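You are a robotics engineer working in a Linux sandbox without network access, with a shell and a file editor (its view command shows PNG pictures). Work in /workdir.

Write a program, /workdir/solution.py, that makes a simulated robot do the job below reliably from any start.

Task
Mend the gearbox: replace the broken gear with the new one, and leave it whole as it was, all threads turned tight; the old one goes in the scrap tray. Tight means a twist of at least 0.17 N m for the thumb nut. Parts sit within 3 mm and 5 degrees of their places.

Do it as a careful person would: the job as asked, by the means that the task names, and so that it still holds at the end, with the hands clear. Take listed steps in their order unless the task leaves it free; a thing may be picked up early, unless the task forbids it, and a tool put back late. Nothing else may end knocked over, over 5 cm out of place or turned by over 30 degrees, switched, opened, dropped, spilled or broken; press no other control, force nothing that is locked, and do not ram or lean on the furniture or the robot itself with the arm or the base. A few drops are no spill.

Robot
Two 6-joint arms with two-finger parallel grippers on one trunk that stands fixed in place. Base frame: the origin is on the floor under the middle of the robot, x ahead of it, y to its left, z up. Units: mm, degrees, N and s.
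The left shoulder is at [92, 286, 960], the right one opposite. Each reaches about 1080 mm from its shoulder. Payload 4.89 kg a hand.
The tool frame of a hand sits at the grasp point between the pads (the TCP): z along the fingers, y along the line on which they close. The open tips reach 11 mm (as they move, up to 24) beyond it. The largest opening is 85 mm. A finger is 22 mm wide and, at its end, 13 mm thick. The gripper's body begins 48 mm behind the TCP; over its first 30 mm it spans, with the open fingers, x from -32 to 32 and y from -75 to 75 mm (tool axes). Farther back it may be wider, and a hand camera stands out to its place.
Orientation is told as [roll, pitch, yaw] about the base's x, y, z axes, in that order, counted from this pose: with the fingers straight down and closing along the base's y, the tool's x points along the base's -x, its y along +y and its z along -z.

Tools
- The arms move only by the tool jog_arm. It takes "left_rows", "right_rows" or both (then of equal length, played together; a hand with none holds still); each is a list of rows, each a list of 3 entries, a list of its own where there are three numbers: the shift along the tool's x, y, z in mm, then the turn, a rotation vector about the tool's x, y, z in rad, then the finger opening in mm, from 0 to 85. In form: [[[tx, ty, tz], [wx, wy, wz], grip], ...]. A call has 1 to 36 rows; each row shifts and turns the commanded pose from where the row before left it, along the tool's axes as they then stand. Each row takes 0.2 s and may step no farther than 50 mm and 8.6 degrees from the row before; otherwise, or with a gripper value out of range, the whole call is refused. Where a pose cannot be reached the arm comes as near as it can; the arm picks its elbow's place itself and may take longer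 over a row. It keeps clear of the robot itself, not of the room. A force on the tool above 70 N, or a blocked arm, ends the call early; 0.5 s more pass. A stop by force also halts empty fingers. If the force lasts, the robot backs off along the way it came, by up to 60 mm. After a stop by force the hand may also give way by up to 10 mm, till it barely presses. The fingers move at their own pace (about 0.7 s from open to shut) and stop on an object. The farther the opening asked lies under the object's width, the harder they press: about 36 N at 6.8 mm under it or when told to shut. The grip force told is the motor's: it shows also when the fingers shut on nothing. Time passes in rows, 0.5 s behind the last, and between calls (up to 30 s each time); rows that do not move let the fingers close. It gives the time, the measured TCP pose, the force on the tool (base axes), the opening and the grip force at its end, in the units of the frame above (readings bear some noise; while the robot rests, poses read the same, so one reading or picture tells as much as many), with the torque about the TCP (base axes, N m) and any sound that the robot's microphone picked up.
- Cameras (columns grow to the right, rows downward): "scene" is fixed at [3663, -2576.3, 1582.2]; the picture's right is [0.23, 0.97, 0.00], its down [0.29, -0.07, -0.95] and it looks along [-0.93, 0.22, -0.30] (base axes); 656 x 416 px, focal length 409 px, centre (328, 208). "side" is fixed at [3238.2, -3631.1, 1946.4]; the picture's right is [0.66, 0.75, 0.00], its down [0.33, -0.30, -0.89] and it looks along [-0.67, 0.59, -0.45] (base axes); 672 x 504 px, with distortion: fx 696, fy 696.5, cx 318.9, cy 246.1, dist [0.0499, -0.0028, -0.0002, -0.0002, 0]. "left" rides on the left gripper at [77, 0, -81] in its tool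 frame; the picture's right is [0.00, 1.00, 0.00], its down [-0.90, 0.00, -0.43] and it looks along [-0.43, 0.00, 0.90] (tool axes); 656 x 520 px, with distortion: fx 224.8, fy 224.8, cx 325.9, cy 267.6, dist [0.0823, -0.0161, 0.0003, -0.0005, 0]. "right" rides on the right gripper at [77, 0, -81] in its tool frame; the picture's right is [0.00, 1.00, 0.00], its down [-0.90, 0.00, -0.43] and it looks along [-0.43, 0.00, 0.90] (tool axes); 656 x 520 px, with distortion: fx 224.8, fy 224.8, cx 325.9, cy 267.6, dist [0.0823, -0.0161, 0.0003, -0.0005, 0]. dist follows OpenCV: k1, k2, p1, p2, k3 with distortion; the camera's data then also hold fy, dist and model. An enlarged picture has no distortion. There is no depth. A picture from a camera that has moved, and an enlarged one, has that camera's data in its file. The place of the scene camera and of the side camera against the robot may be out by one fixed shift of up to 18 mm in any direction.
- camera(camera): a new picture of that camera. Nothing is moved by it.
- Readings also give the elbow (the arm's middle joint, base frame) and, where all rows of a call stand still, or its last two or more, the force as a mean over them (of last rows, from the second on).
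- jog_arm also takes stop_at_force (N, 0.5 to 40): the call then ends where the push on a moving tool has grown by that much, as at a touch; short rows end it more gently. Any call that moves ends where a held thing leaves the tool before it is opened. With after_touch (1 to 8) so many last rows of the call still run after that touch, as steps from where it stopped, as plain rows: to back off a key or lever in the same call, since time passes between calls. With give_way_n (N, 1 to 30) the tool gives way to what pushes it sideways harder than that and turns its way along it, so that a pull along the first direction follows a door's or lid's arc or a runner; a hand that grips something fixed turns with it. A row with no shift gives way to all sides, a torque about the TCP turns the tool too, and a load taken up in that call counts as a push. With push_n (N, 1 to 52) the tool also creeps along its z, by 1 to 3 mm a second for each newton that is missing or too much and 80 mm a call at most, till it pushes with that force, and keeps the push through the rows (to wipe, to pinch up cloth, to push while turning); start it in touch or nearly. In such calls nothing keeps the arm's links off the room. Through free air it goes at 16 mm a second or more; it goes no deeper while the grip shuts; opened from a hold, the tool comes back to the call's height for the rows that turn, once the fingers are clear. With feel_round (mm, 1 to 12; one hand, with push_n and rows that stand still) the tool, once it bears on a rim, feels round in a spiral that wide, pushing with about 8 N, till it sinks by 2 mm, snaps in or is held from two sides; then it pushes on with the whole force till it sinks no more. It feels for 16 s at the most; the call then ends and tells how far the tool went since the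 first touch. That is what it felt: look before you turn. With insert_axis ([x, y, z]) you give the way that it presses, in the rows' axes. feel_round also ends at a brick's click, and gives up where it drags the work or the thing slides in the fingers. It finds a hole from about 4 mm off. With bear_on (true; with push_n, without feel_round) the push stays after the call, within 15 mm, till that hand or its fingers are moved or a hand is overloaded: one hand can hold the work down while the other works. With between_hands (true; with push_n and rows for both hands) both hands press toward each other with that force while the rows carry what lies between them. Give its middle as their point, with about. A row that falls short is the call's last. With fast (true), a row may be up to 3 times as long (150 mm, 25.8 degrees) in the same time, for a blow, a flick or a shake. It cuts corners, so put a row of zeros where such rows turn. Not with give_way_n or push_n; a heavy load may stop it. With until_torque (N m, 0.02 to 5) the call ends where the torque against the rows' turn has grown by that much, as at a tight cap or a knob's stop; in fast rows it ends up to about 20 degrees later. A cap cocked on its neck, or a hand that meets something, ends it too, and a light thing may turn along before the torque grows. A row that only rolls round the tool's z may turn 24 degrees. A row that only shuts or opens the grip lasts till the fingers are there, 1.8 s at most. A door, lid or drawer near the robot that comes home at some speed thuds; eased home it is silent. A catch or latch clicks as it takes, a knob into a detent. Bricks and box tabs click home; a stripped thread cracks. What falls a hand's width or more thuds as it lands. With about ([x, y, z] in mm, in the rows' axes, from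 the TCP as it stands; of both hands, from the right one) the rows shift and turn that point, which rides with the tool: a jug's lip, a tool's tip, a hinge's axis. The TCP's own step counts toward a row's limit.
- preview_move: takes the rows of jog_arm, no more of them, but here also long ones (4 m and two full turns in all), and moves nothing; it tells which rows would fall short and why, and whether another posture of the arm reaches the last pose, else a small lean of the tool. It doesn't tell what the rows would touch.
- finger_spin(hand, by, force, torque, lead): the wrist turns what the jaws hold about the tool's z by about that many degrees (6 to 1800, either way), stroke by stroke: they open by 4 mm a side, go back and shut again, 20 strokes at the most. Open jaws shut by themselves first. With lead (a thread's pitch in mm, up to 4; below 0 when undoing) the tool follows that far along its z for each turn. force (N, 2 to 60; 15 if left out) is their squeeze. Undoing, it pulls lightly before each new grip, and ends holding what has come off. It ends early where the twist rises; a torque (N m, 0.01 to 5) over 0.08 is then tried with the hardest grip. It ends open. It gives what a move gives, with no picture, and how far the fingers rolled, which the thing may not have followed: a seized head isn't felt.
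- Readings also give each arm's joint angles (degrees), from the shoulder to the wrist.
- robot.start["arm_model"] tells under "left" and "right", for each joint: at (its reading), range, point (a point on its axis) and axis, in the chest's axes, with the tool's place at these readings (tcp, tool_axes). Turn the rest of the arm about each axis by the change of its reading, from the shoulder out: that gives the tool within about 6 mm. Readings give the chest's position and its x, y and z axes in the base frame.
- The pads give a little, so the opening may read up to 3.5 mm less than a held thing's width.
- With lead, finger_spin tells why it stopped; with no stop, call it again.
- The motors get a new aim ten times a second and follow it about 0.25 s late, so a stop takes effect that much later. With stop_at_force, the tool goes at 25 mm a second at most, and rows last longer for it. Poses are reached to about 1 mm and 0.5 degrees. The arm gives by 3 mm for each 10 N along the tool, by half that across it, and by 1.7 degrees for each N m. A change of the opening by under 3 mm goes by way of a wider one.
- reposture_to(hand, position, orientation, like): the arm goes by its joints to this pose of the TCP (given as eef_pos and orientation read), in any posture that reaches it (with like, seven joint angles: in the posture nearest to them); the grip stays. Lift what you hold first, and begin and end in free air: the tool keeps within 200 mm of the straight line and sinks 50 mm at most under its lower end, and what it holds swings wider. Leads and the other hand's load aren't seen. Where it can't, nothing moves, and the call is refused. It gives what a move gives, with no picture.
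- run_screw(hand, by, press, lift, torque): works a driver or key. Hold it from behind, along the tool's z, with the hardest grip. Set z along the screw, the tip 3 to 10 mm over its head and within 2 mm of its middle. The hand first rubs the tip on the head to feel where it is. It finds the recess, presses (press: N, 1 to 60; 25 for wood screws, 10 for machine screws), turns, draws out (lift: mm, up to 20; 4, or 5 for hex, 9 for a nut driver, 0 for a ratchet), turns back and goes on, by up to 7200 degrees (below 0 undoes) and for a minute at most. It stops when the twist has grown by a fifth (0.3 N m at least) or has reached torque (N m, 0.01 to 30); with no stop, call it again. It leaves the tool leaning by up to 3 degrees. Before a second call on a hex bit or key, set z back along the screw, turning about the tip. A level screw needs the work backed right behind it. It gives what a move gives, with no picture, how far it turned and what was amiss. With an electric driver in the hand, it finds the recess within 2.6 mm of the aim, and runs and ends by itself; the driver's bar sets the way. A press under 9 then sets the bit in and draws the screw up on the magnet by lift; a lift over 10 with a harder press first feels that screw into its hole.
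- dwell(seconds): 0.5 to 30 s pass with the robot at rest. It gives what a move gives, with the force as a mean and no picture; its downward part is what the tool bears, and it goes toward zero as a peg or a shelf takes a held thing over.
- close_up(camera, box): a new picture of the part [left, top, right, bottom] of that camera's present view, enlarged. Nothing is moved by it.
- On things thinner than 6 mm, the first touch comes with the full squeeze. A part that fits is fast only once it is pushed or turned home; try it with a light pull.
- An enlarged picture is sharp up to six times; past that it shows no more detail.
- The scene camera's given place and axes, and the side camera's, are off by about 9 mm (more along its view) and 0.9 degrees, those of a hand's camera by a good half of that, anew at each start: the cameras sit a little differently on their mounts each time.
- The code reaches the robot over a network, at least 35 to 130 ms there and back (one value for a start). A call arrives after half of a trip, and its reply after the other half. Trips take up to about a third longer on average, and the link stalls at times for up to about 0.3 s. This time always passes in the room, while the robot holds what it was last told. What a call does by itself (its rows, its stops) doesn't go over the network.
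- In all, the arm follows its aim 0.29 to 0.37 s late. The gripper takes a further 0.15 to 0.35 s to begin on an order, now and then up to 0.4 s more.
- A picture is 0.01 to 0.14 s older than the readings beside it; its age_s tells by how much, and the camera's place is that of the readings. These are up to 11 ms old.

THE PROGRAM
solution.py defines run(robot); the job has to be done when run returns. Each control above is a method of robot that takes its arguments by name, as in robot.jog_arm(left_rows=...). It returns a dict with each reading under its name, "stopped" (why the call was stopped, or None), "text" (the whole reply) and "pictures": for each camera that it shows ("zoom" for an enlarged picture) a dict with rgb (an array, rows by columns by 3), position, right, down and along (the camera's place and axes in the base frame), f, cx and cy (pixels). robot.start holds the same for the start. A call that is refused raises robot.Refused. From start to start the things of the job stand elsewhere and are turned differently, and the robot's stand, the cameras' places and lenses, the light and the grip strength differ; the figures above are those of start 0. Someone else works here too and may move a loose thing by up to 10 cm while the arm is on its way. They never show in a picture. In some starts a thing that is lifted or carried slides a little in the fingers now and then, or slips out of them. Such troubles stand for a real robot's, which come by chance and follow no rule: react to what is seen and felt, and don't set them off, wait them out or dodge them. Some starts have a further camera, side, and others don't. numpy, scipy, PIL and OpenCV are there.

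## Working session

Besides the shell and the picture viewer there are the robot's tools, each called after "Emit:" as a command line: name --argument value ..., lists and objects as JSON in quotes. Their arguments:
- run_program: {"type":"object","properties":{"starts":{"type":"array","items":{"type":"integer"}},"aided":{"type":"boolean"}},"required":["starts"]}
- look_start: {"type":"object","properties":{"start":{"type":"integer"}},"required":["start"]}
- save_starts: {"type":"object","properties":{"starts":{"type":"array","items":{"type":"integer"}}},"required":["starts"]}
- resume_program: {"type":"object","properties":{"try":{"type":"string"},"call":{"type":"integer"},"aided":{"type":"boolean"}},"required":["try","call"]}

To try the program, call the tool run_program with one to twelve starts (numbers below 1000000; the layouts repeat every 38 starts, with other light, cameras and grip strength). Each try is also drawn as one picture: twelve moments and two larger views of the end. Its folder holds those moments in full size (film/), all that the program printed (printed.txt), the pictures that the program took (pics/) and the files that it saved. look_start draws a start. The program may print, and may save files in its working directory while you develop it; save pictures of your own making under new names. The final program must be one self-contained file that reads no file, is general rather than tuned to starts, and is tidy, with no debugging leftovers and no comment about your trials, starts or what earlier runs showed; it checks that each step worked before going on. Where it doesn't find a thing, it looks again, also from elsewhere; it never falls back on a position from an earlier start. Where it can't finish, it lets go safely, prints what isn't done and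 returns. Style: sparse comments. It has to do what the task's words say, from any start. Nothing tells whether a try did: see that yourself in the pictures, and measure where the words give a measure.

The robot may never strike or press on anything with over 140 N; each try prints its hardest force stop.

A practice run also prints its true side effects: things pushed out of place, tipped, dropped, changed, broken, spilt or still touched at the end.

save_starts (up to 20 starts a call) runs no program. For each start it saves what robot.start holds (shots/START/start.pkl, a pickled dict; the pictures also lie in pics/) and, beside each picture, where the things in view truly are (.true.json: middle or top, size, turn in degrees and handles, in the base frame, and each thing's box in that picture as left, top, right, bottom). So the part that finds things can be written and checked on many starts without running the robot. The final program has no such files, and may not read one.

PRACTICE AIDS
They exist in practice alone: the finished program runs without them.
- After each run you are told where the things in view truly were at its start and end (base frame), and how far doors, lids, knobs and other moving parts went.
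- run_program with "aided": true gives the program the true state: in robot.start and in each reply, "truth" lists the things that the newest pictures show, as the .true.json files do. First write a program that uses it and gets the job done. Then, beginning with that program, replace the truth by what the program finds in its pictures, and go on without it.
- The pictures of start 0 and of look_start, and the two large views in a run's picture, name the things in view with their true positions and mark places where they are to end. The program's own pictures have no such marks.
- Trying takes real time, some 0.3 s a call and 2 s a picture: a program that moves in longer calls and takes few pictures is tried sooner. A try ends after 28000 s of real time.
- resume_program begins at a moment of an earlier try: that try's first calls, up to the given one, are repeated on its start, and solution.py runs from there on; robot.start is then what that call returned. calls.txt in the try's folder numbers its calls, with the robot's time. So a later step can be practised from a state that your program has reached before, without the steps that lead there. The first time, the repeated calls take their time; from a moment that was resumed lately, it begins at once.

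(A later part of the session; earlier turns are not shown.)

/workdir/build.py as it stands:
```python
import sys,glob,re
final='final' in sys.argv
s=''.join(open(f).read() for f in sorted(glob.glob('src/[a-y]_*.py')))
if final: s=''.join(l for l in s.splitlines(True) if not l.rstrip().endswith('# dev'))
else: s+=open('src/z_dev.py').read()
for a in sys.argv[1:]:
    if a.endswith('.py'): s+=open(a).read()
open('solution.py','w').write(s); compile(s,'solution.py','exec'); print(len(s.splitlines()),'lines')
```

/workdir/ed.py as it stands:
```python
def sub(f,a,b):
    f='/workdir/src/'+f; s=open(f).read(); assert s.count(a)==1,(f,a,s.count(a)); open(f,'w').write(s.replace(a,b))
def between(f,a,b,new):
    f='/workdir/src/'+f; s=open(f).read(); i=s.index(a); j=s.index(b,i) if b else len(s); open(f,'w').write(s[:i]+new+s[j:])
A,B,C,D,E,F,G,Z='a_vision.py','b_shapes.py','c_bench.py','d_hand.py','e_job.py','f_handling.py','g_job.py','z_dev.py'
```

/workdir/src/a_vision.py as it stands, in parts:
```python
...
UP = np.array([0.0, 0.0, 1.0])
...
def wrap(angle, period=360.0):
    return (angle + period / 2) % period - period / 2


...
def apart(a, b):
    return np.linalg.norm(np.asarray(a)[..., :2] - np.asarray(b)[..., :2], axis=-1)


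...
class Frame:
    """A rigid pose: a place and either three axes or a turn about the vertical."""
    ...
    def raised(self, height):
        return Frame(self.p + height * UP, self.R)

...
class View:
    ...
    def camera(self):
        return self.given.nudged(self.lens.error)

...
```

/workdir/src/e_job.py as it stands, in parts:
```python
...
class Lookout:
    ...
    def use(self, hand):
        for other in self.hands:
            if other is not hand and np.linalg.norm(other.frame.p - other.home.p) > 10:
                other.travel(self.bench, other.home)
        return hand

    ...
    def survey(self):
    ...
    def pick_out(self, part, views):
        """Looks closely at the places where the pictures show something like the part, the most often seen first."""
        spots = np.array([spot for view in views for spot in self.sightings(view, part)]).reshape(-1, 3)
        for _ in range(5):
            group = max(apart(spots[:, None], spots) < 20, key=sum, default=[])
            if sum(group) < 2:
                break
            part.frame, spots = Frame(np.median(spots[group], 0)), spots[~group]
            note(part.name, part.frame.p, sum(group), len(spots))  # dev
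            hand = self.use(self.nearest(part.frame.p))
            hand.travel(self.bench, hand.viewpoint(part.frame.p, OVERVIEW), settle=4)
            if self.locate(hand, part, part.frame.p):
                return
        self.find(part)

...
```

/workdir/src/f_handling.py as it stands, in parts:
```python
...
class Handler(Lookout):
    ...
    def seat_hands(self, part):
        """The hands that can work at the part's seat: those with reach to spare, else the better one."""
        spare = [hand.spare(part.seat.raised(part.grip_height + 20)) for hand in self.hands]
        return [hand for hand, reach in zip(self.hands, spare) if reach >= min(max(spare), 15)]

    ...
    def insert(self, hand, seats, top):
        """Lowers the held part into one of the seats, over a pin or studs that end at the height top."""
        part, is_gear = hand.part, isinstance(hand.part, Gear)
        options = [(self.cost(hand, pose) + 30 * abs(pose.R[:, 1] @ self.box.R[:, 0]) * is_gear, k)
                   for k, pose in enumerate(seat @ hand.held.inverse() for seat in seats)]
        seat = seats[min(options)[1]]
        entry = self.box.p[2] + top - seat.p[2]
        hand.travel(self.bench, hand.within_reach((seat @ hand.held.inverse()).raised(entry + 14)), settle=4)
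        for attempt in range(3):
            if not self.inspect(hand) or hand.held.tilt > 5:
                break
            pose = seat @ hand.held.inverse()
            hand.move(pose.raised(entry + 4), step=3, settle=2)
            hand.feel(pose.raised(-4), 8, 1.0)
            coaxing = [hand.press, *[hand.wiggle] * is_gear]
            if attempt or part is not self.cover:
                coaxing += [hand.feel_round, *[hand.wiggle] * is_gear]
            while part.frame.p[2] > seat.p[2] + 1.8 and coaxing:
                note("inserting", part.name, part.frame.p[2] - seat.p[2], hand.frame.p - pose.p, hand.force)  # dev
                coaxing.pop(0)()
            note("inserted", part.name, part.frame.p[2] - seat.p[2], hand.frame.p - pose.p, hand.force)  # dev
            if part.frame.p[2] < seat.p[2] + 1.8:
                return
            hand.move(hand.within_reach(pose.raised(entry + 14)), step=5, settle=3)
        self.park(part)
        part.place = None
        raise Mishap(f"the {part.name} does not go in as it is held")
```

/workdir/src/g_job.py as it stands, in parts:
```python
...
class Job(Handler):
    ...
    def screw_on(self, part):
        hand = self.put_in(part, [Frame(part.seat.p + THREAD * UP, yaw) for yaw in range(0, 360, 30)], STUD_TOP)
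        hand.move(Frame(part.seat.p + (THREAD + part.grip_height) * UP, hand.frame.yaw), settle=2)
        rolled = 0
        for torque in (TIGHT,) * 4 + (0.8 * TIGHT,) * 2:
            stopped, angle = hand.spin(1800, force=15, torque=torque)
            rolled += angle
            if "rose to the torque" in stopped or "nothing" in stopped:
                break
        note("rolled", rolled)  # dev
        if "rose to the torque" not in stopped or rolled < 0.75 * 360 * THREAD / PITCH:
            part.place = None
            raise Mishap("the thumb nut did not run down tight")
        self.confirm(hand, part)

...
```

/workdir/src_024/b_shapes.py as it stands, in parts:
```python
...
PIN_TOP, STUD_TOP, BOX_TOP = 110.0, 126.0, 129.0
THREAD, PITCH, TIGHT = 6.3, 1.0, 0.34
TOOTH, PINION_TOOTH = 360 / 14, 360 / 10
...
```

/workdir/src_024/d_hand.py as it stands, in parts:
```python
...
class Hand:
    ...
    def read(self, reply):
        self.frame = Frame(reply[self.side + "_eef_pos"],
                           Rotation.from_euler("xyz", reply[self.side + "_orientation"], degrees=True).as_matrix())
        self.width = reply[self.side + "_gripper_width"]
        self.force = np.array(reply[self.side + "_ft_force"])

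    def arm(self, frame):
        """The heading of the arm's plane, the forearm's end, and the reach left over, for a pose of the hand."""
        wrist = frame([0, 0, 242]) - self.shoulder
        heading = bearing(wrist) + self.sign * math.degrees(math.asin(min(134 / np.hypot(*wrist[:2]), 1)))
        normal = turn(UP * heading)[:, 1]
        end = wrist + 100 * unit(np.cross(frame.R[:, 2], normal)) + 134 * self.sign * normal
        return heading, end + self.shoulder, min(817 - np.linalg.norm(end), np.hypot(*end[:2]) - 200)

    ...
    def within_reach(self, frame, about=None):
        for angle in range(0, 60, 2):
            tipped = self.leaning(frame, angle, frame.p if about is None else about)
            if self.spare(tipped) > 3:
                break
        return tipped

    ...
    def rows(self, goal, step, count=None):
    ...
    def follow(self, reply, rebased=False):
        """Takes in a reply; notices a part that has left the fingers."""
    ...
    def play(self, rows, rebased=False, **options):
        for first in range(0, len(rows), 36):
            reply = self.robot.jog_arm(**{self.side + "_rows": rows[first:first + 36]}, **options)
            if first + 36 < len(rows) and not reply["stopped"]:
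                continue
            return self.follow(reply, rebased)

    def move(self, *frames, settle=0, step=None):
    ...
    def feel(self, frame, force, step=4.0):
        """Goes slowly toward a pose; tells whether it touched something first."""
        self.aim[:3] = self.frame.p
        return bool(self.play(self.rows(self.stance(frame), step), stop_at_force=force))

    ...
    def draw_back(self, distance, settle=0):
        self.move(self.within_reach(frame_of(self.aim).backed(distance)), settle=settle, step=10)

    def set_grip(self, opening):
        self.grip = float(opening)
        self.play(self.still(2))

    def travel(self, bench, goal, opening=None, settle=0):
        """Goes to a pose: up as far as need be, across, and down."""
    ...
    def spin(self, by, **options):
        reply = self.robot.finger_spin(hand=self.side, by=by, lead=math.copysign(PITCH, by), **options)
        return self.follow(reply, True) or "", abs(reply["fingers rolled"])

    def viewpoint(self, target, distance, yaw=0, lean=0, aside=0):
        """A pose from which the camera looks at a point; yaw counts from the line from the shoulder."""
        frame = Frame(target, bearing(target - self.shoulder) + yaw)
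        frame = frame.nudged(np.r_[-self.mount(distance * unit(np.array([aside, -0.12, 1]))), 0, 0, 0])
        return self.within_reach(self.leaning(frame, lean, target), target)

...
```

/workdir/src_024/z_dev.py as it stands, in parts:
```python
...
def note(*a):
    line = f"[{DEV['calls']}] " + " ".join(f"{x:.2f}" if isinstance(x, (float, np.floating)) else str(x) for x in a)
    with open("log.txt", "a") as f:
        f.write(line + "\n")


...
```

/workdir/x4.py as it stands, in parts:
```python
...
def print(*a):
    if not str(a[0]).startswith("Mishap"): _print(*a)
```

```bash
cd /workdir && cat > x5.py <<'EOF'


def _run(robot):
    job = Job(robot); job.survey()
    rng = np.random.default_rng(1)
    for nut in job.nuts:
        hand = job.use(job.seat_hands(nut)[0])
        grasp = Frame(nut.seat.p + nut.grip_height * UP, round(hand.arm(nut.seat)[0] / 30) * 30 + 15)

        def true_yaw():
            T = robot.camera(camera=hand.side)["truth"]; T = T.get("things", T) if isinstance(T, dict) else T
            return min((t for t in T if t["name"] == "thumb nut"), key=lambda t: apart(t["centre"], nut.seat.p))["yaw"]

        def sweep(name, step, count):
            out, yaw0, t0 = [], hand.frame.yaw, true_yaw()
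            for k in range(count):
                o = robot.jog_arm(**{hand.side + "_rows": [[[0, 0, 0], [0, 0, -math.radians(step)], 0]]})
                out.append((wrap(o[hand.side + '_orientation'][2] - yaw0), o[hand.side + '_moment'][2], true_yaw() if k % 3 == 2 else np.nan))
            hand.follow(o, True)
            note("SWEEP", name, t0, [tuple(round(float(v), 2) for v in e) for e in out])

        hand.travel(job.bench, hand.within_reach(grasp.raised(35)), 38, settle=3)
        hand.move(grasp.raised(12), settle=2)
        hand.feel(grasp, 8, 3)
        hand.set_grip(0)
        sweep("undo", 2, 24)
        sweep("tighten", -2, 30)
        hand.set_grip(38)
        for k in range(6):
            hand.move(grasp, settle=2)
            hand.spin(-int(rng.uniform(70, 200)), force=20); hand.grip = 38
            loose = true_yaw()
            r = hand.spin(1800, force=15, torque=TIGHT); hand.grip = 38
            note("RETIGHT", loose, true_yaw(), r)
        hand.draw_back(50)
EOF
python build.py x5.py
```

```text
1743 lines
```

Emit:
run_program --starts '[16,20,3,8]' --aided true

```text
start 16: the program ran to its end; ended at 739 s after 259 calls; force stops 0; side effects: none; picture: runs/028_start16/film.png
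truly, at the start (base frame, mm): small gear middle [790.0, 36.0, 842.0], turned -72.0 degrees; small gear middle [790.0, -37.0, 842.0], turned -72.0 degrees; new gear middle [690.0, -227.0, 747.0], turned 128.0 degrees; gear cover middle [790.0, 0.0, 860.0], turned -90.0 degrees; thumb nut middle [790.0, 68.0, 862.0], turned -90.0 degrees; thumb nut middle [790.0, -68.0, 862.0], turned -90.0 degrees; broken gear middle [790.0, 0.0, 842.0], turned -90.0 degrees; scrap top [750.0, 229.0, 744.0], turned -77.0 degrees; orange ball middle [867.0, -328.0, 765.0], turned -180.0 degrees; scrap tray middle [750.0, 229.0, 754.0], turned -77.0 degrees; ball dish middle [867.0, -328.0, 749.0], turned -83.0 degrees
truly, at the end (base frame, mm): small gear middle [790.0, 36.0, 842.0], turned -72.0 degrees; small gear middle [790.0, -37.0, 842.0], turned -72.0 degrees; new gear middle [690.0, -227.0, 747.0], turned 128.0 degrees; gear cover middle [790.0, 0.0, 860.0], turned -90.0 degrees; thumb nut middle [790.0, 68.0, 862.0], turned -113.0 degrees; thumb nut middle [790.0, -68.0, 862.0], turned -123.0 degrees; broken gear middle [790.0, 0.0, 842.0], turned -90.0 degrees; scrap top [750.0, 229.0, 744.0], turned -77.0 degrees; orange ball middle [867.0, -328.0, 765.0], turned -180.0 degrees; ball dish middle [867.0, -328.0, 749.0], turned -83.0 degrees; scrap tray middle [750.0, 229.0, 754.0], turned -77.0 degrees; leaflet middle [1099.0, 104.0, 873.0], turned -98.0 degrees

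start 20: the program ran to its end; ended at 750 s after 259 calls; force stops 0; side effects: none; picture: runs/028_start20/film.png
truly, at the start (base frame, mm): small gear middle [790.0, 36.0, 842.0], turned -72.0 degrees; small gear middle [790.0, -37.0, 842.0], turned -72.0 degrees; new gear middle [782.0, -145.0, 747.0], turned -97.0 degrees; gear cover middle [790.0, 0.0, 860.0], turned -90.0 degrees; thumb nut middle [790.0, 68.0, 862.0], turned -90.0 degrees; thumb nut middle [790.0, -68.0, 862.0], turned -90.0 degrees; broken gear middle [790.0, 0.0, 842.0], turned -90.0 degrees; scrap top [729.0, 199.0, 744.0], turned -94.0 degrees; scrap tray middle [729.0, 199.0, 754.0], turned -94.0 degrees
truly, at the end (base frame, mm): small gear middle [790.0, 36.0, 842.0], turned -72.0 degrees; small gear middle [790.0, -37.0, 842.0], turned -72.0 degrees; new gear middle [782.0, -145.0, 747.0], turned -97.0 degrees; gear cover middle [790.0, 0.0, 860.0], turned -90.0 degrees; thumb nut middle [790.0, 68.0, 862.0], turned -124.0 degrees; thumb nut middle [790.0, -68.0, 862.0], turned -124.0 degrees; broken gear middle [790.0, 0.0, 842.0], turned -90.0 degrees; scrap top [729.0, 199.0, 744.0], turned -94.0 degrees; scrap tray middle [729.0, 199.0, 754.0], turned -94.0 degrees; orange ball middle [943.0, -333.0, 765.0], turned -159.0 degrees; leaflet middle [1107.0, 67.0, 873.0], turned -81.0 degrees; ball dish middle [943.0, -333.0, 749.0], turned -63.0 degrees

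start 3: the program ran to its end; ended at 764 s after 261 calls; force stops 0; side effects: none; picture: runs/028_start3/film.png
truly, at the start (base frame, mm): small gear middle [840.0, -14.0, 842.0], turned -72.0 degrees; small gear middle [840.0, -87.0, 842.0], turned -72.0 degrees; new gear middle [704.0, -130.0, 747.0], turned 162.0 degrees; gear cover middle [840.0, -50.0, 860.0], turned -90.0 degrees; thumb nut middle [840.0, 18.0, 862.0], turned -90.0 degrees; thumb nut middle [840.0, -118.0, 862.0], turned -90.0 degrees; broken gear middle [840.0, -50.0, 842.0], turned -90.0 degrees; scrap top [938.0, 87.0, 744.0], turned -55.0 degrees
truly, at the end (base frame, mm): small gear middle [840.0, -14.0, 842.0], turned -72.0 degrees; small gear middle [840.0, -87.0, 842.0], turned -72.0 degrees; new gear middle [704.0, -130.0, 747.0], turned 162.0 degrees; gear cover middle [840.0, -50.0, 860.0], turned -90.0 degrees; thumb nut middle [840.0, 18.0, 862.0], turned -114.0 degrees; thumb nut middle [840.0, -118.0, 862.0], turned -113.0 degrees; broken gear middle [840.0, -50.0, 842.0], turned -90.0 degrees; scrap top [938.0, 87.0, 744.0], turned -55.0 degrees; scrap tray middle [938.0, 87.0, 754.0], turned -55.0 degrees; orange ball middle [1025.0, -285.0, 765.0], turned -176.0 degrees; ball dish middle [1025.0, -285.0, 749.0], turned -79.0 degrees; leaflet middle [1180.0, -3.0, 873.0], turned -88.0 degrees

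start 8: the program ran to its end; ended at 786 s after 261 calls; force stops 0; side effects: none; picture: runs/028_start8/film.png
truly, at the start (base frame, mm): small gear middle [790.0, -64.0, 842.0], turned -72.0 degrees; small gear middle [790.0, -137.0, 842.0], turned -72.0 degrees; new gear middle [684.0, -88.0, 747.0], turned -96.0 degrees; gear cover middle [790.0, -100.0, 860.0], turned -90.0 degrees; thumb nut middle [790.0, -32.0, 862.0], turned -90.0 degrees; thumb nut middle [790.0, -168.0, 862.0], turned -90.0 degrees; broken gear middle [790.0, -100.0, 842.0], turned -90.0 degrees; scrap top [843.0, 65.0, 744.0], turned -106.0 degrees; orange ball middle [797.0, -298.0, 765.0], turned -153.0 degrees; ball dish middle [797.0, -298.0, 749.0], turned -56.0 degrees
truly, at the end (base frame, mm): small gear middle [790.0, -64.0, 842.0], turned -72.0 degrees; small gear middle [790.0, -137.0, 842.0], turned -72.0 degrees; new gear middle [684.0, -88.0, 747.0], turned -96.0 degrees; gear cover middle [790.0, -100.0, 860.0], turned -90.0 degrees; thumb nut middle [790.0, -32.0, 862.0], turned -115.0 degrees; thumb nut middle [790.0, -168.0, 862.0], turned -113.0 degrees; broken gear middle [790.0, -100.0, 842.0], turned -90.0 degrees; scrap top [843.0, 65.0, 744.0], turned -106.0 degrees; orange ball middle [797.0, -298.0, 765.0], turned -153.0 degrees; ball dish middle [797.0, -298.0, 749.0], turned -56.0 degrees; leaflet middle [1057.0, -65.0, 873.0], turned -88.0 degrees; scrap tray middle [843.0, 65.0, 754.0], turned -106.0 degrees
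```

```bash
cd /workdir && cat > /tmp/p.py <<'EOF'
import glob,re,numpy as np,cv2
nan=np.nan
im=np.full((520,1200,3),255,np.uint8)
cols=[(255,0,0),(0,150,0),(0,0,255),(150,0,150)]
def px(panel,yaw,m): return (int(panel*600+30+(yaw+135)*5.5),int(490-m*750))
for p in (0,1):
    for m in (0,0.1,0.17,0.2,0.3,0.4,0.5,0.6):
        cv2.line(im,px(p,-135,m),px(p,-35,m),(0,0,0) if m==0.17 else (210,210,210)); cv2.putText(im,str(m),(p*600,px(p,0,m)[1]),0,0.4,(0,0,0))
    for y in range(-130,-30,10):
        cv2.line(im,px(p,y,0),px(p,y,0.6),(210,210,210)); cv2.putText(im,str(y),(px(p,y,0)[0]-15,510),0,0.4,(0,0,0))
    cv2.putText(im,('undo','tighten')[p],(p*600+280,20),0,0.6,(0,0,0))
for r,c in zip(sorted(glob.glob('runs/028_*')),cols):
    log=open(r+'/log.txt').read()
    for m in re.finditer(r'SWEEP (\w+) (\S+) (.*)',log):
        d=np.array(eval(m.group(3))); ok=~np.isnan(d[:,2])
        yaw=np.interp(np.arange(len(d)),np.r_[-1,np.flatnonzero(ok)],np.r_[float(m.group(2)),d[ok,2]])
        p=m.group(1)=='tighten'
        pts=[px(p,y,mm*(1 if p else -1)) for y,mm in zip(yaw,d[:,1])]
        cv2.polylines(im,[np.array(pts)],False,c,1,cv2.LINE_AA)
    print(r,[(float(a),float(b),s[5:9],float(x)) for a,b,s,x in re.findall(r"RETIGHT (\S+) (\S+) \('([^']*)', (\S+)\)",log)])
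cv2.imwrite('v/a.png',im)
EOF
python /tmp/p.py
```

```text
runs/028_start16 [(34.0, -118.0, 'wist', 133.0), (75.0, -124.0, 'wist', 192.0), (-51.0, -127.0, 'wist', 200.0), (52.0, -117.0, 'wist', 175.0), (-8.0, -124.0, 'wist', 106.0), (-14.0, -113.0, 'wist', 105.0), (75.0, -124.0, 'wist', 171.0), (-16.0, -108.0, 'wist', 87.0), (32.0, -119.0, 'wist', 129.0), (-45.0, -124.0, 'wist', 81.0), (27.0, -120.0, 'wist', 137.0), (20.0, -123.0, 'wist', 129.0)]
runs/028_start20 [(34.0, -114.0, 'wist', 157.0), (75.0, -124.0, 'wist', 191.0), (-51.0, -118.0, 'wist', 246.0), (75.0, -124.0, 'wist', 191.0), (-29.0, -113.0, 'wist', 80.0), (10.0, -124.0, 'wist', 128.0), (75.0, -124.0, 'wist', 170.0), (-16.0, -115.0, 'wist', 109.0), (24.0, -123.0, 'wist', 128.0), (-66.0, -114.0, 'wist', 49.0), (51.0, -119.0, 'wist', 160.0), (20.0, -124.0, 'wist', 127.0)]
runs/028_start3 [(34.0, -119.0, 'wist', 134.0), (75.0, -123.0, 'wist', 193.0), (-52.0, -118.0, 'wist', 241.0), (74.0, -122.0, 'wist', 193.0), (-10.0, -123.0, 'wist', 107.0), (-14.0, -114.0, 'wist', 106.0), (76.0, -119.0, 'wist', 158.0), (-12.0, -123.0, 'wist', 106.0), (-13.0, -113.0, 'wist', 105.0), (-39.0, -123.0, 'wist', 141.0), (13.0, -117.0, 'wist', 128.0), (26.0, -113.0, 'wist', 134.0)]
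runs/028_start8 [(34.0, -113.0, 'wist', 158.0), (76.0, -123.0, 'wist', 192.0), (-52.0, -125.0, 'wist', 251.0), (52.0, -112.0, 'wist', 182.0), (-6.0, -122.0, 'wist', 108.0), (-14.0, -115.0, 'wist', 105.0), (77.0, -119.0, 'wist', 156.0), (-11.0, -122.0, 'wist', 105.0), (-12.0, -114.0, 'wist', 104.0), (-39.0, -122.0, 'wist', 81.0), (30.0, -114.0, 'wist', 150.0), (30.0, -113.0, 'wist', 152.0)]
```

View /workdir/v/a.png

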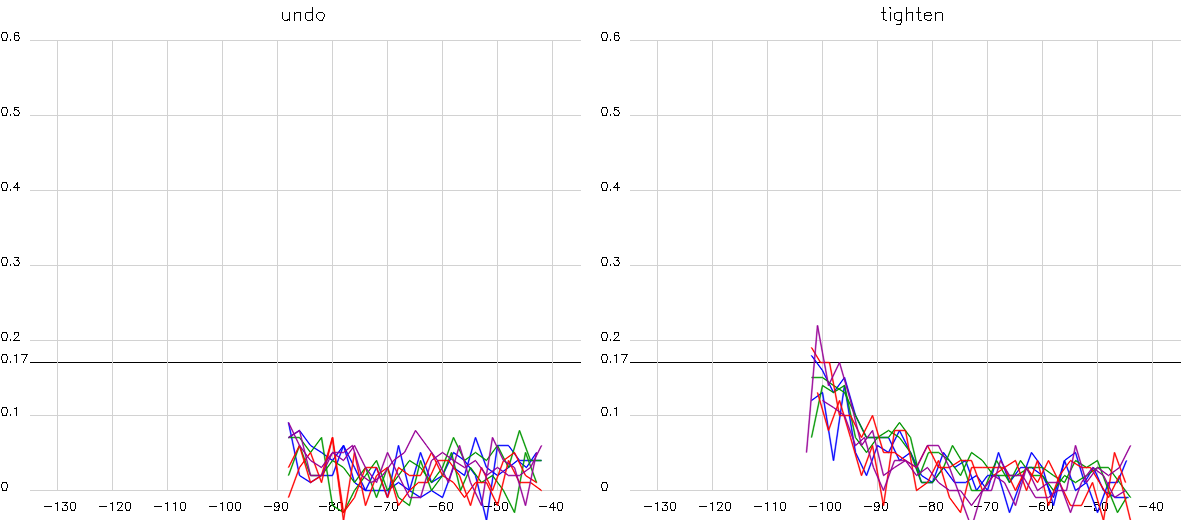

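```bash
cd /workdir && python - <<'EOF'
s=open('x5.py').read()
a=s.index('        sweep("undo", 2, 24)')
s=s[:a]+'''        sweep("tighten", -2, 36)
        hand.set_grip(38)
        for torque in (0.40, 0.40, 0.40, 0.40, 0.45, 0.45, 1.5):
            hand.move(grasp, settle=2)
            hand.spin(-int(rng.uniform(70, 200)), force=20); hand.grip = 38
            loose = true_yaw()
            r = hand.spin(720, force=15, torque=torque); hand.grip = 38
            note("RETIGHT", loose, true_yaw(), r, torque)
        r = hand.spin(720, force=15, torque=1.5); hand.grip = 38
        note("RETIGHT", loose, true_yaw(), r, torque)
        hand.draw_back(50)
'''
open('x5.py','w').write(s)
EOF
python build.py x5.py; for r in runs/02[45]_*; do grep -ho " g[34][0-9]\.[0-9]" $r/log.txt | tr -d ' g' | awk -v r=$r '{s+=$1;n++} END{printf "%s %.1f; ", substr(r,15), s/n}'; done
```

```text
1744 lines
44 36.8; 45 38.8; 51 34.8; 52 38.9; 55 42.9; 56 38.8; 57 37.8; 59 34.8; 60 38.8; 61 35.7; 62 35.8; 63 38.8; 64 34.8; 65 37.7; 66 42.8; 67 42.8; 68 44.8; 69 40.8; 70 42.8; 71 34.9; 72 40.8; 73 39.8; 74 37.4; 75 36.8; 
```

Emit:
run_program --starts '[68,66,64,71]' --aided true

```text
start 68: the program ran to its end; ended at 976 s after 225 calls; force stops 0; side effects: none; picture: runs/029_start68/film.png
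truly, at the start (base frame, mm): small gear middle [840.0, -14.0, 842.0], turned -72.0 degrees; small gear middle [840.0, -87.0, 842.0], turned -72.0 degrees; new gear middle [777.0, -190.0, 747.0], turned 64.0 degrees; gear cover middle [840.0, -50.0, 860.0], turned -90.0 degrees; thumb nut middle [840.0, 18.0, 862.0], turned -90.0 degrees; thumb nut middle [840.0, -118.0, 862.0], turned -90.0 degrees; broken gear middle [840.0, -50.0, 842.0], turned -90.0 degrees; scrap top [813.0, 129.0, 744.0], turned -59.0 degrees
truly, at the end (base frame, mm): small gear middle [840.0, -14.0, 842.0], turned -72.0 degrees; small gear middle [840.0, -87.0, 842.0], turned -72.0 degrees; new gear middle [777.0, -190.0, 747.0], turned 64.0 degrees; gear cover middle [840.0, -50.0, 860.0], turned -90.0 degrees; thumb nut middle [840.0, 18.0, 862.0], turned -125.0 degrees; thumb nut middle [840.0, -118.0, 862.0], turned -159.0 degrees; broken gear middle [840.0, -50.0, 842.0], turned -90.0 degrees; scrap top [813.0, 129.0, 744.0], turned -59.0 degrees; leaflet middle [1091.0, -66.0, 873.0], turned -91.0 degrees; scrap tray middle [813.0, 129.0, 754.0], turned -59.0 degrees; orange ball middle [954.0, -359.0, 765.0], turned -176.0 degrees; ball dish middle [954.0, -359.0, 749.0], turned -80.0 degrees

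start 66: the program ran to its end; ended at 998 s after 222 calls; force stops 0; side effects: none; picture: runs/029_start66/film.png
truly, at the start (base frame, mm): small gear middle [840.0, 86.0, 842.0], turned -72.0 degrees; small gear middle [840.0, 13.0, 842.0], turned -72.0 degrees; new gear middle [700.0, 216.0, 747.0], turned 100.0 degrees; gear cover middle [840.0, 50.0, 860.0], turned -90.0 degrees; thumb nut middle [840.0, 118.0, 862.0], turned -90.0 degrees; thumb nut middle [840.0, -18.0, 862.0], turned -90.0 degrees; broken gear middle [840.0, 50.0, 842.0], turned -90.0 degrees; scrap top [1019.0, 275.0, 744.0], turned -112.0 degrees
truly, at the end (base frame, mm): small gear middle [840.0, 86.0, 842.0], turned -72.0 degrees; small gear middle [840.0, 13.0, 842.0], turned -72.0 degrees; new gear middle [700.0, 216.0, 747.0], turned 100.0 degrees; gear cover middle [840.0, 50.0, 860.0], turned -90.0 degrees; thumb nut middle [840.0, 118.0, 862.0], turned -131.0 degrees; thumb nut middle [840.0, -18.0, 862.0], turned -129.0 degrees; broken gear middle [840.0, 50.0, 842.0], turned -90.0 degrees; scrap top [1019.0, 275.0, 744.0], turned -112.0 degrees; orange ball middle [1036.0, -231.0, 765.0], turned 174.0 degrees; ball dish middle [1036.0, -231.0, 749.0], turned -89.0 degrees; leaflet middle [1202.0, 30.0, 873.0], turned -91.0 degrees; scrap tray middle [1019.0, 275.0, 754.0], turned -112.0 degrees

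start 64: the program ran to its end; ended at 988 s after 223 calls; force stops 0; side effects: none; picture: runs/029_start64/film.png
truly, at the start (base frame, mm): small gear middle [840.0, -114.0, 842.0], turned -72.0 degrees; small gear middle [840.0, -187.0, 842.0], turned -72.0 degrees; new gear middle [710.0, -152.0, 747.0], turned 1.0 degrees; gear cover middle [840.0, -150.0, 860.0], turned -90.0 degrees; thumb nut middle [840.0, -82.0, 862.0], turned -90.0 degrees; thumb nut middle [840.0, -218.0, 862.0], turned -90.0 degrees; broken gear middle [840.0, -150.0, 842.0], turned -90.0 degrees; scrap top [765.0, 125.0, 744.0], turned -92.0 degrees; scrap tray middle [765.0, 125.0, 754.0], turned -92.0 degrees
truly, at the end (base frame, mm): small gear middle [840.0, -114.0, 842.0], turned -72.0 degrees; small gear middle [840.0, -187.0, 842.0], turned -72.0 degrees; new gear middle [710.0, -152.0, 747.0], turned 1.0 degrees; gear cover middle [840.0, -150.0, 860.0], turned -90.0 degrees; thumb nut middle [840.0, -82.0, 862.0], turned -125.0 degrees; thumb nut middle [840.0, -218.0, 862.0], turned -144.0 degrees; broken gear middle [840.0, -150.0, 842.0], turned -90.0 degrees; scrap top [765.0, 125.0, 744.0], turned -92.0 degrees; orange ball middle [812.0, -352.0, 765.0], turned 161.0 degrees; ball dish middle [812.0, -352.0, 749.0], turned -102.0 degrees; leaflet middle [1151.0, -232.0, 873.0], turned -86.0 degrees; scrap tray middle [765.0, 125.0, 754.0], turned -92.0 degrees

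start 71: the program ran to its end; ended at 1101 s after 225 calls; force stops 0; side effects: none; picture: runs/029_start71/film.png
truly, at the start (base frame, mm): small gear middle [840.0, -37.0, 842.0], turned -72.0 degrees; new gear middle [823.0, -204.0, 747.0], turned -150.0 degrees; gear cover middle [840.0, 0.0, 860.0], turned -90.0 degrees; thumb nut middle [840.0, -68.0, 862.0], turned -90.0 degrees; broken gear middle [840.0, 0.0, 842.0], turned -90.0 degrees; scrap top [792.0, 190.0, 744.0], turned -104.0 degrees; scrap tray middle [792.0, 190.0, 754.0], turned -104.0 degrees
truly, at the end (base frame, mm): small gear middle [840.0, 37.0, 842.0], turned -72.0 degrees; small gear middle [840.0, -37.0, 842.0], turned -72.0 degrees; new gear middle [823.0, -204.0, 747.0], turned -150.0 degrees; gear cover middle [840.0, 0.0, 860.0], turned -90.0 degrees; thumb nut middle [840.0, 68.0, 862.0], turned -123.0 degrees; thumb nut middle [840.0, -68.0, 862.0], turned -140.0 degrees; broken gear middle [840.0, 0.0, 842.0], turned -90.0 degrees; scrap top [792.0, 190.0, 744.0], turned -104.0 degrees; leaflet middle [1105.0, -95.0, 873.0], turned -89.0 degrees; orange ball middle [940.0, -282.0, 765.0], turned 169.0 degrees; ball dish middle [940.0, -282.0, 749.0], turned -94.0 degrees; scrap tray middle [792.0, 190.0, 754.0], turned -104.0 degrees
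```

```bash
cd /workdir && sed -i "s/028_/029_/; s/^    print(r,.*/    print(r,[(float(t),int(float(b)),s[10:12] or '--',int(float(x))) for a,b,s,x,t in re.findall(r\"RETIGHT (\\\\S+) (\\\\S+) \\\\('([^']*)', (\\\\S+)\\\\) (\\\\S+)\",log)])/" /tmp/p.py && sed -i "s/(yaw+135)\*5.5/(yaw+165)*5.5*(1+panel)-panel*600/; s/range(-130,-30,10)/range(-160,-80,10)/; s/px(p,-135,m),px(p,-35,m)/px(p,-165,m),px(p,-80,m)/; s/for p in (0,1)/for p in (1,)/" /tmp/p.py && python /tmp/p.py; grep -hi "crack\|sound\|heard" runs/029_*/log.txt | cut -c1-300 | head; grep -h "RETIGHT.*1.50" runs/029_*/log.txt | cut -c1-150
```

```text
runs/029_start64 [(0.4, -123, 'at', 110), (0.4, -122, 'at', 129), (0.4, -120, 'at', 70), (0.4, -122, 'at', 171), (0.45, -124, 'at', 109), (0.45, -123, 'at', 132), (1.5, -123, 'oo', 169), (1.5, -125, 'oo', 195), (0.4, -122, 'at', 88), (0.4, -123, 'at', 126), (0.4, -118, 'at', 38), (0.4, -123, 'at', 154), (0.45, -123, 'at', 120), (0.45, -122, 'at', 94), (1.5, -124, 'oo', 169), (1.5, -144, 'oo', 230)]
runs/029_start66 [(0.4, -121, 'at', 106), (0.4, -123, 'at', 138), (0.4, -126, 'at', 81), (0.4, -123, 'at', 138), (0.45, -128, 'at', 129), (0.45, -122, 'at', 111), (1.5, -129, 'oo', 199), (1.5, -131, 'oo', 196), (0.4, -115, 'at', 108), (0.4, -119, 'at', 148), (0.4, -128, 'at', 176), (0.4, -122, 'at', 152), (0.45, -120, 'at', 132), (0.45, -126, 'at', 123), (1.5, -124, 'oo', 235), (1.5, -129, 'oo', 155)]
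runs/029_start68 [(0.4, -122, 'at', 117), (0.4, -116, 'at', 181), (0.4, -125, 'at', 82), (0.4, -122, 'at', 171), (0.45, -123, 'at', 105), (0.45, -123, 'at', 122), (1.5, -124, 'oo', 169), (1.5, -125, 'oo', 233), (0.4, -122, 'at', 81), (0.4, -124, 'at', 138), (0.4, -119, 'at', 46), (0.4, -118, 'at', 149), (0.45, -123, 'at', 182), (0.45, -123, 'at', 108), (1.5, -125, 'oo', 169), (1.5, -159, 'oo', 222)]
runs/029_start71 [(0.4, -123, 'at', 144), (0.4, -116, 'at', 172), (0.4, -126, 'at', 241), (0.4, -118, 'at', 186), (0.45, -122, 'at', 112), (0.45, -123, 'at', 106), (1.5, -124, 'oo', 169), (1.5, -124, 'oo', 234), (0.4, -113, 'at', 112), (0.4, -122, 'at', 168), (0.4, -124, 'at', 251), (0.4, -118, 'at', 156), (0.45, -118, 'oo', 128), (0.45, -123, 'at', 114), (1.5, -114, 'oo', 264), (1.5, -140, 'oo', 156)]
[128] RETIGHT 41.00 -123.00 ('it turns too hard, or the strokes slip, at about 0.48 N m', 169.0) 1.50
[130] RETIGHT 41.00 -125.00 ('it turns too hard, or the strokes slip, at about 0.53 N m', 195.0) 1.50
[220] RETIGHT 32.00 -124.00 ('it turns too hard, or the strokes slip, at about 0.46 N m', 169.0) 1.50
[222] RETIGHT 32.00 -144.00 ('it turns too hard, or the strokes slip, at about 1.04 N m', 230.0) 1.50
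[126] RETIGHT 42.00 -129.00 ('it turns too hard, or the strokes slip, at about 0.52 N m', 199.0) 1.50
[128] RETIGHT 42.00 -131.00 ('it turns too hard, or the strokes slip, at about 0.51 N m', 196.0) 1.50
[219] RETIGHT 50.00 -124.00 ('it turns too hard, or the strokes slip, at about 0.64 N m', 235.0) 1.50
[221] RETIGHT 50.00 -129.00 ('it turns too hard, or the strokes slip, at about 0.61 N m', 155.0) 1.50
[129] RETIGHT 38.00 -124.00 ('it turns too hard, or the strokes slip, at about 0.48 N m', 169.0) 1.50
[131] RETIGHT 38.00 -125.00 ('it turns too hard, or the strokes slip, at about 0.57 N m', 233.0) 1.50
[222] RETIGHT 36.00 -125.00 ('it turns too hard, or the strokes slip, at about 0.49 N m', 169.0) 1.50
[224] RETIGHT 36.00 -159.00 ('it turns too hard, or the strokes slip, at about 0.98 N m', 222.0) 1.50
[129] RETIGHT 36.00 -124.00 ('it turns too hard, or the strokes slip, at about 0.45 N m', 169.0) 1.50
[131] RETIGHT 36.00 -124.00 ('it turns too hard, or the strokes slip, at about 0.39 N m', 234.0) 1.50
[222] RETIGHT 50.00 -114.00 ('it turns too hard, or the strokes slip, at about 0.46 N m', 264.0) 1.50
[224] RETIGHT 50.00 -140.00 ('it turns too hard, or the strokes slip, at about 0.94 N m', 156.0) 1.50
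```

View /workdir/v/a.png

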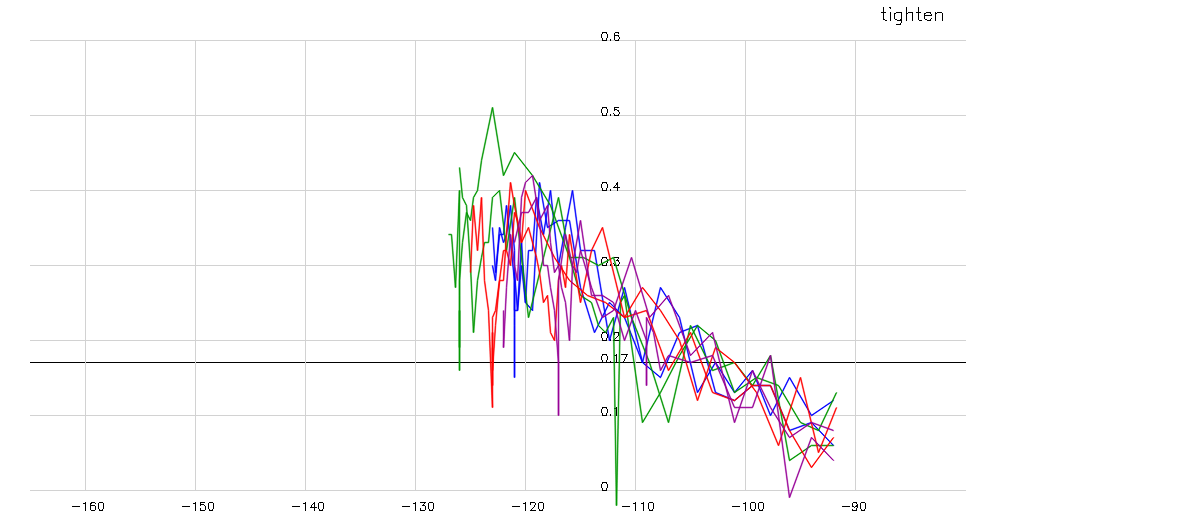

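```bash
cd /workdir && python - <<'EOF'
from ed import *
sub(B,"THREAD, PITCH, TIGHT = 6.3, 1.0, 0.34","THREAD, PITCH, SNUG, TIGHT = 6.3, 1.0, 0.3, 0.17")
sub(D,"""        self.force = np.array(reply[self.side + "_ft_force"])
""","""        self.moment = reply[self.side + "_moment"][2]
""")
sub(D,"""    def viewpoint(self, target""",'''    def tighten(self):
        """Gives the nut between the open fingers a slow last turn with the hardest grip; tells the greatest twist felt."""
        opening, twists = self.grip, []
        self.move(Frame(self.frame.p, self.arm(self.frame)[0]), settle=2)
        self.set_grip(0)
        for _ in range(6):
            self.play(self.rows(self.aim - (0, 0, 0, 5, 0, 0), 1, 3))
            twists.append(self.moment)
        self.set_grip(opening)
        note("twists", twists)  # dev
        return max(twists)

    def viewpoint(self, target''')
sub(G,"""        for torque in (TIGHT,) * 4 + (0.8 * TIGHT,) * 2:
            stopped, angle = hand.spin(1800, force=15, torque=torque)
""","""        for _ in range(5):
            stopped, angle = hand.spin(1800, force=15, torque=SNUG)
""")
sub(G,"""        if "rose to the torque" not in stopped or rolled < 0.75 * 360 * THREAD / PITCH:
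""","""        if rolled < 0.75 * 360 * THREAD / PITCH or hand.tighten() < 1.3 * TIGHT:
""")
s=open('src/'+F).read().replace(", hand.force)",")"); open('src/'+F,'w').write(s)
s=open('x5.py').read()
a=s.index('        hand.set_grip(0)\n        sweep(')
s=s[:a]+'''        for k in range(7):
            hand.move(grasp, settle=2)
            hand.spin(-int(rng.uniform(70, 200)), force=20); hand.grip = 38
            r = hand.spin(1800, force=15, torque=SNUG); hand.grip = 38
            snug = true_yaw()
            t = hand.tighten()
            note("FINAL", snug, true_yaw(), t, r[0][-16:])
        hand.draw_back(50)
'''
open('x5.py','w').write(s)
EOF
python build.py x5.py
```

```text
1752 lines
```

Emit:
run_program --starts '[68,64,71]' --aided true

```text
start 68: the program ran to its end; ended at 918 s after 245 calls; force stops 0; side effects: none; picture: runs/030_start68/film.png
truly, at the start (base frame, mm): small gear middle [840.0, -14.0, 842.0], turned -72.0 degrees; small gear middle [840.0, -87.0, 842.0], turned -72.0 degrees; new gear middle [777.0, -190.0, 747.0], turned 64.0 degrees; gear cover middle [840.0, -50.0, 860.0], turned -90.0 degrees; thumb nut middle [840.0, 18.0, 862.0], turned -90.0 degrees; thumb nut middle [840.0, -118.0, 862.0], turned -90.0 degrees; broken gear middle [840.0, -50.0, 842.0], turned -90.0 degrees; scrap top [813.0, 129.0, 744.0], turned -59.0 degrees
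truly, at the end (base frame, mm): small gear middle [840.0, -14.0, 842.0], turned -72.0 degrees; small gear middle [840.0, -87.0, 842.0], turned -72.0 degrees; new gear middle [777.0, -190.0, 747.0], turned 64.0 degrees; gear cover middle [840.0, -50.0, 860.0], turned -90.0 degrees; thumb nut middle [840.0, 18.0, 862.0], turned -123.0 degrees; thumb nut middle [840.0, -118.0, 862.0], turned -121.0 degrees; broken gear middle [840.0, -50.0, 842.0], turned -90.0 degrees; scrap top [813.0, 129.0, 744.0], turned -59.0 degrees; leaflet middle [1091.0, -66.0, 873.0], turned -91.0 degrees; scrap tray middle [813.0, 129.0, 754.0], turned -59.0 degrees; orange ball middle [954.0, -359.0, 765.0], turned -176.0 degrees; ball dish middle [954.0, -359.0, 749.0], turned -80.0 degrees

start 64: the program ran to its end; ended at 879 s after 243 calls; force stops 0; side effects: none; picture: runs/030_start64/film.png
truly, at the start (base frame, mm): small gear middle [840.0, -114.0, 842.0], turned -72.0 degrees; small gear middle [840.0, -187.0, 842.0], turned -72.0 degrees; new gear middle [710.0, -152.0, 747.0], turned 1.0 degrees; gear cover middle [840.0, -150.0, 860.0], turned -90.0 degrees; thumb nut middle [840.0, -82.0, 862.0], turned -90.0 degrees; thumb nut middle [840.0, -218.0, 862.0], turned -90.0 degrees; broken gear middle [840.0, -150.0, 842.0], turned -90.0 degrees; scrap top [765.0, 125.0, 744.0], turned -92.0 degrees; scrap tray middle [765.0, 125.0, 754.0], turned -92.0 degrees
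truly, at the end (base frame, mm): small gear middle [840.0, -114.0, 842.0], turned -72.0 degrees; small gear middle [840.0, -187.0, 842.0], turned -72.0 degrees; new gear middle [710.0, -152.0, 747.0], turned 1.0 degrees; gear cover middle [840.0, -150.0, 860.0], turned -90.0 degrees; thumb nut middle [840.0, -82.0, 862.0], turned -124.0 degrees; thumb nut middle [840.0, -218.0, 862.0], turned -120.0 degrees; broken gear middle [840.0, -150.0, 842.0], turned -90.0 degrees; scrap top [765.0, 125.0, 744.0], turned -92.0 degrees; orange ball middle [812.0, -352.0, 765.0], turned 161.0 degrees; ball dish middle [812.0, -352.0, 749.0], turned -102.0 degrees; leaflet middle [1151.0, -232.0, 873.0], turned -86.0 degrees; scrap tray middle [765.0, 125.0, 754.0], turned -92.0 degrees

start 71: the program ran to its end; ended at 930 s after 245 calls; force stops 0; side effects: none; picture: runs/030_start71/film.png
truly, at the start (base frame, mm): small gear middle [840.0, -37.0, 842.0], turned -72.0 degrees; new gear middle [823.0, -204.0, 747.0], turned -150.0 degrees; gear cover middle [840.0, 0.0, 860.0], turned -90.0 degrees; thumb nut middle [840.0, -68.0, 862.0], turned -90.0 degrees; broken gear middle [840.0, 0.0, 842.0], turned -90.0 degrees; scrap top [792.0, 190.0, 744.0], turned -104.0 degrees; scrap tray middle [792.0, 190.0, 754.0], turned -104.0 degrees
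truly, at the end (base frame, mm): small gear middle [840.0, 37.0, 842.0], turned -72.0 degrees; small gear middle [840.0, -37.0, 842.0], turned -72.0 degrees; new gear middle [823.0, -204.0, 747.0], turned -150.0 degrees; gear cover middle [840.0, 0.0, 860.0], turned -90.0 degrees; thumb nut middle [840.0, 68.0, 862.0], turned -121.0 degrees; thumb nut middle [840.0, -68.0, 862.0], turned -119.0 degrees; broken gear middle [840.0, 0.0, 842.0], turned -90.0 degrees; scrap top [792.0, 190.0, 744.0], turned -104.0 degrees; leaflet middle [1105.0, -95.0, 873.0], turned -89.0 degrees; orange ball middle [940.0, -282.0, 765.0], turned 169.0 degrees; ball dish middle [940.0, -282.0, 749.0], turned -94.0 degrees; scrap tray middle [792.0, 190.0, 754.0], turned -104.0 degrees
```

```bash
cd /workdir && for r in runs/030_*; do echo $r; grep -h "FINAL" $r/log.txt | awk '{printf "%d>%d %s %s| ", $3,$4,$5,$NF}'; echo; done; grep -h twists runs/030_start71/log.txt | head -8; grep -hi "crack\|sound\|heard" runs/030_*/log.txt | cut -c1-300 | head -3
```

```text
runs/030_start64
-122>-124 0.34 for| -110>-119 0.32 for| -124>-125 0.35 for| -114>-121 0.41 for| -122>-124 0.37 for| -111>-118 0.32 for| -122>-124 0.32 for| -119>-123 0.56 for| -110>-120 0.33 for| -116>-120 0.34 for| -111>-120 0.40 for| -121>-123 0.42 for| -122>-124 0.33 for| -113>-120 0.37 for| 
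runs/030_start68
-116>-122 0.54 for| -116>-122 0.43 for| -115>-121 0.38 for| -117>-123 0.38 for| -120>-123 0.39 for| -114>-120 0.37 for| -120>-123 0.38 for| -123>-124 0.32 for| -113>-120 0.34 for| -115>-120 0.33 for| -119>-121 0.34 for| -120>-122 0.29 for| -122>-124 0.39 for| -118>-121 0.32 for| 
runs/030_start71
-111>-120 0.33 for| -120>-122 0.34 for| -113>-122 0.32 for| -110>-119 0.31 for| -119>-122 0.35 for| -119>-122 0.39 for| -118>-122 0.35 for| -119>-121 0.35 for| -111>-118 0.38 for| -120>-122 0.34 for| -113>-119 0.32 for| -111>-119 0.30 for| -118>-120 0.38 for| -112>-119 0.37 for| 
[56] twists [0.17, 0.29, 0.33, 0.23, 0.18, 0.21]
[70] twists [0.34, 0.34, 0.33, 0.28, 0.24, 0.24]
[84] twists [0.32, 0.31, 0.29, 0.27, 0.06, 0.25]
[98] twists [0.25, 0.22, 0.25, 0.17, 0.1, 0.31]
[112] twists [0.35, 0.32, 0.11, 0.19, 0.25, 0.23]
[126] twists [0.39, 0.3, 0.36, 0.23, 0.25, 0.21]
[140] twists [0.31, 0.35, 0.31, 0.22, 0.11, 0.33]
[159] twists [0.18, 0.2, 0.26, 0.35, 0.3, 0.27]
```

```bash
cd /workdir && python build.py && cat > dig.py <<'EOF'
import sys,glob,re
for r in sorted(glob.glob(f'runs/{sys.argv[1]}_*')):
    log=open(r+'/log.txt').read()
    steps=[int(k) for k in re.findall(r'\[(\d+)\] === STEP',log)]
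    print(r[9:],'rolled',[int(float(x)) for x in re.findall(r'\] rolled (\S+)',log)],'twist',[max(eval(x)) for x in re.findall(r'twists (.*)',log)],
          'calls',[b-a for a,b in zip([0]+steps,steps)],'exam',len(re.findall('examined',log)),'sound',set(re.findall(r'thud\w*|crack\w*|click\w*',log)) or '')
EOF
```

```text
1720 lines
```

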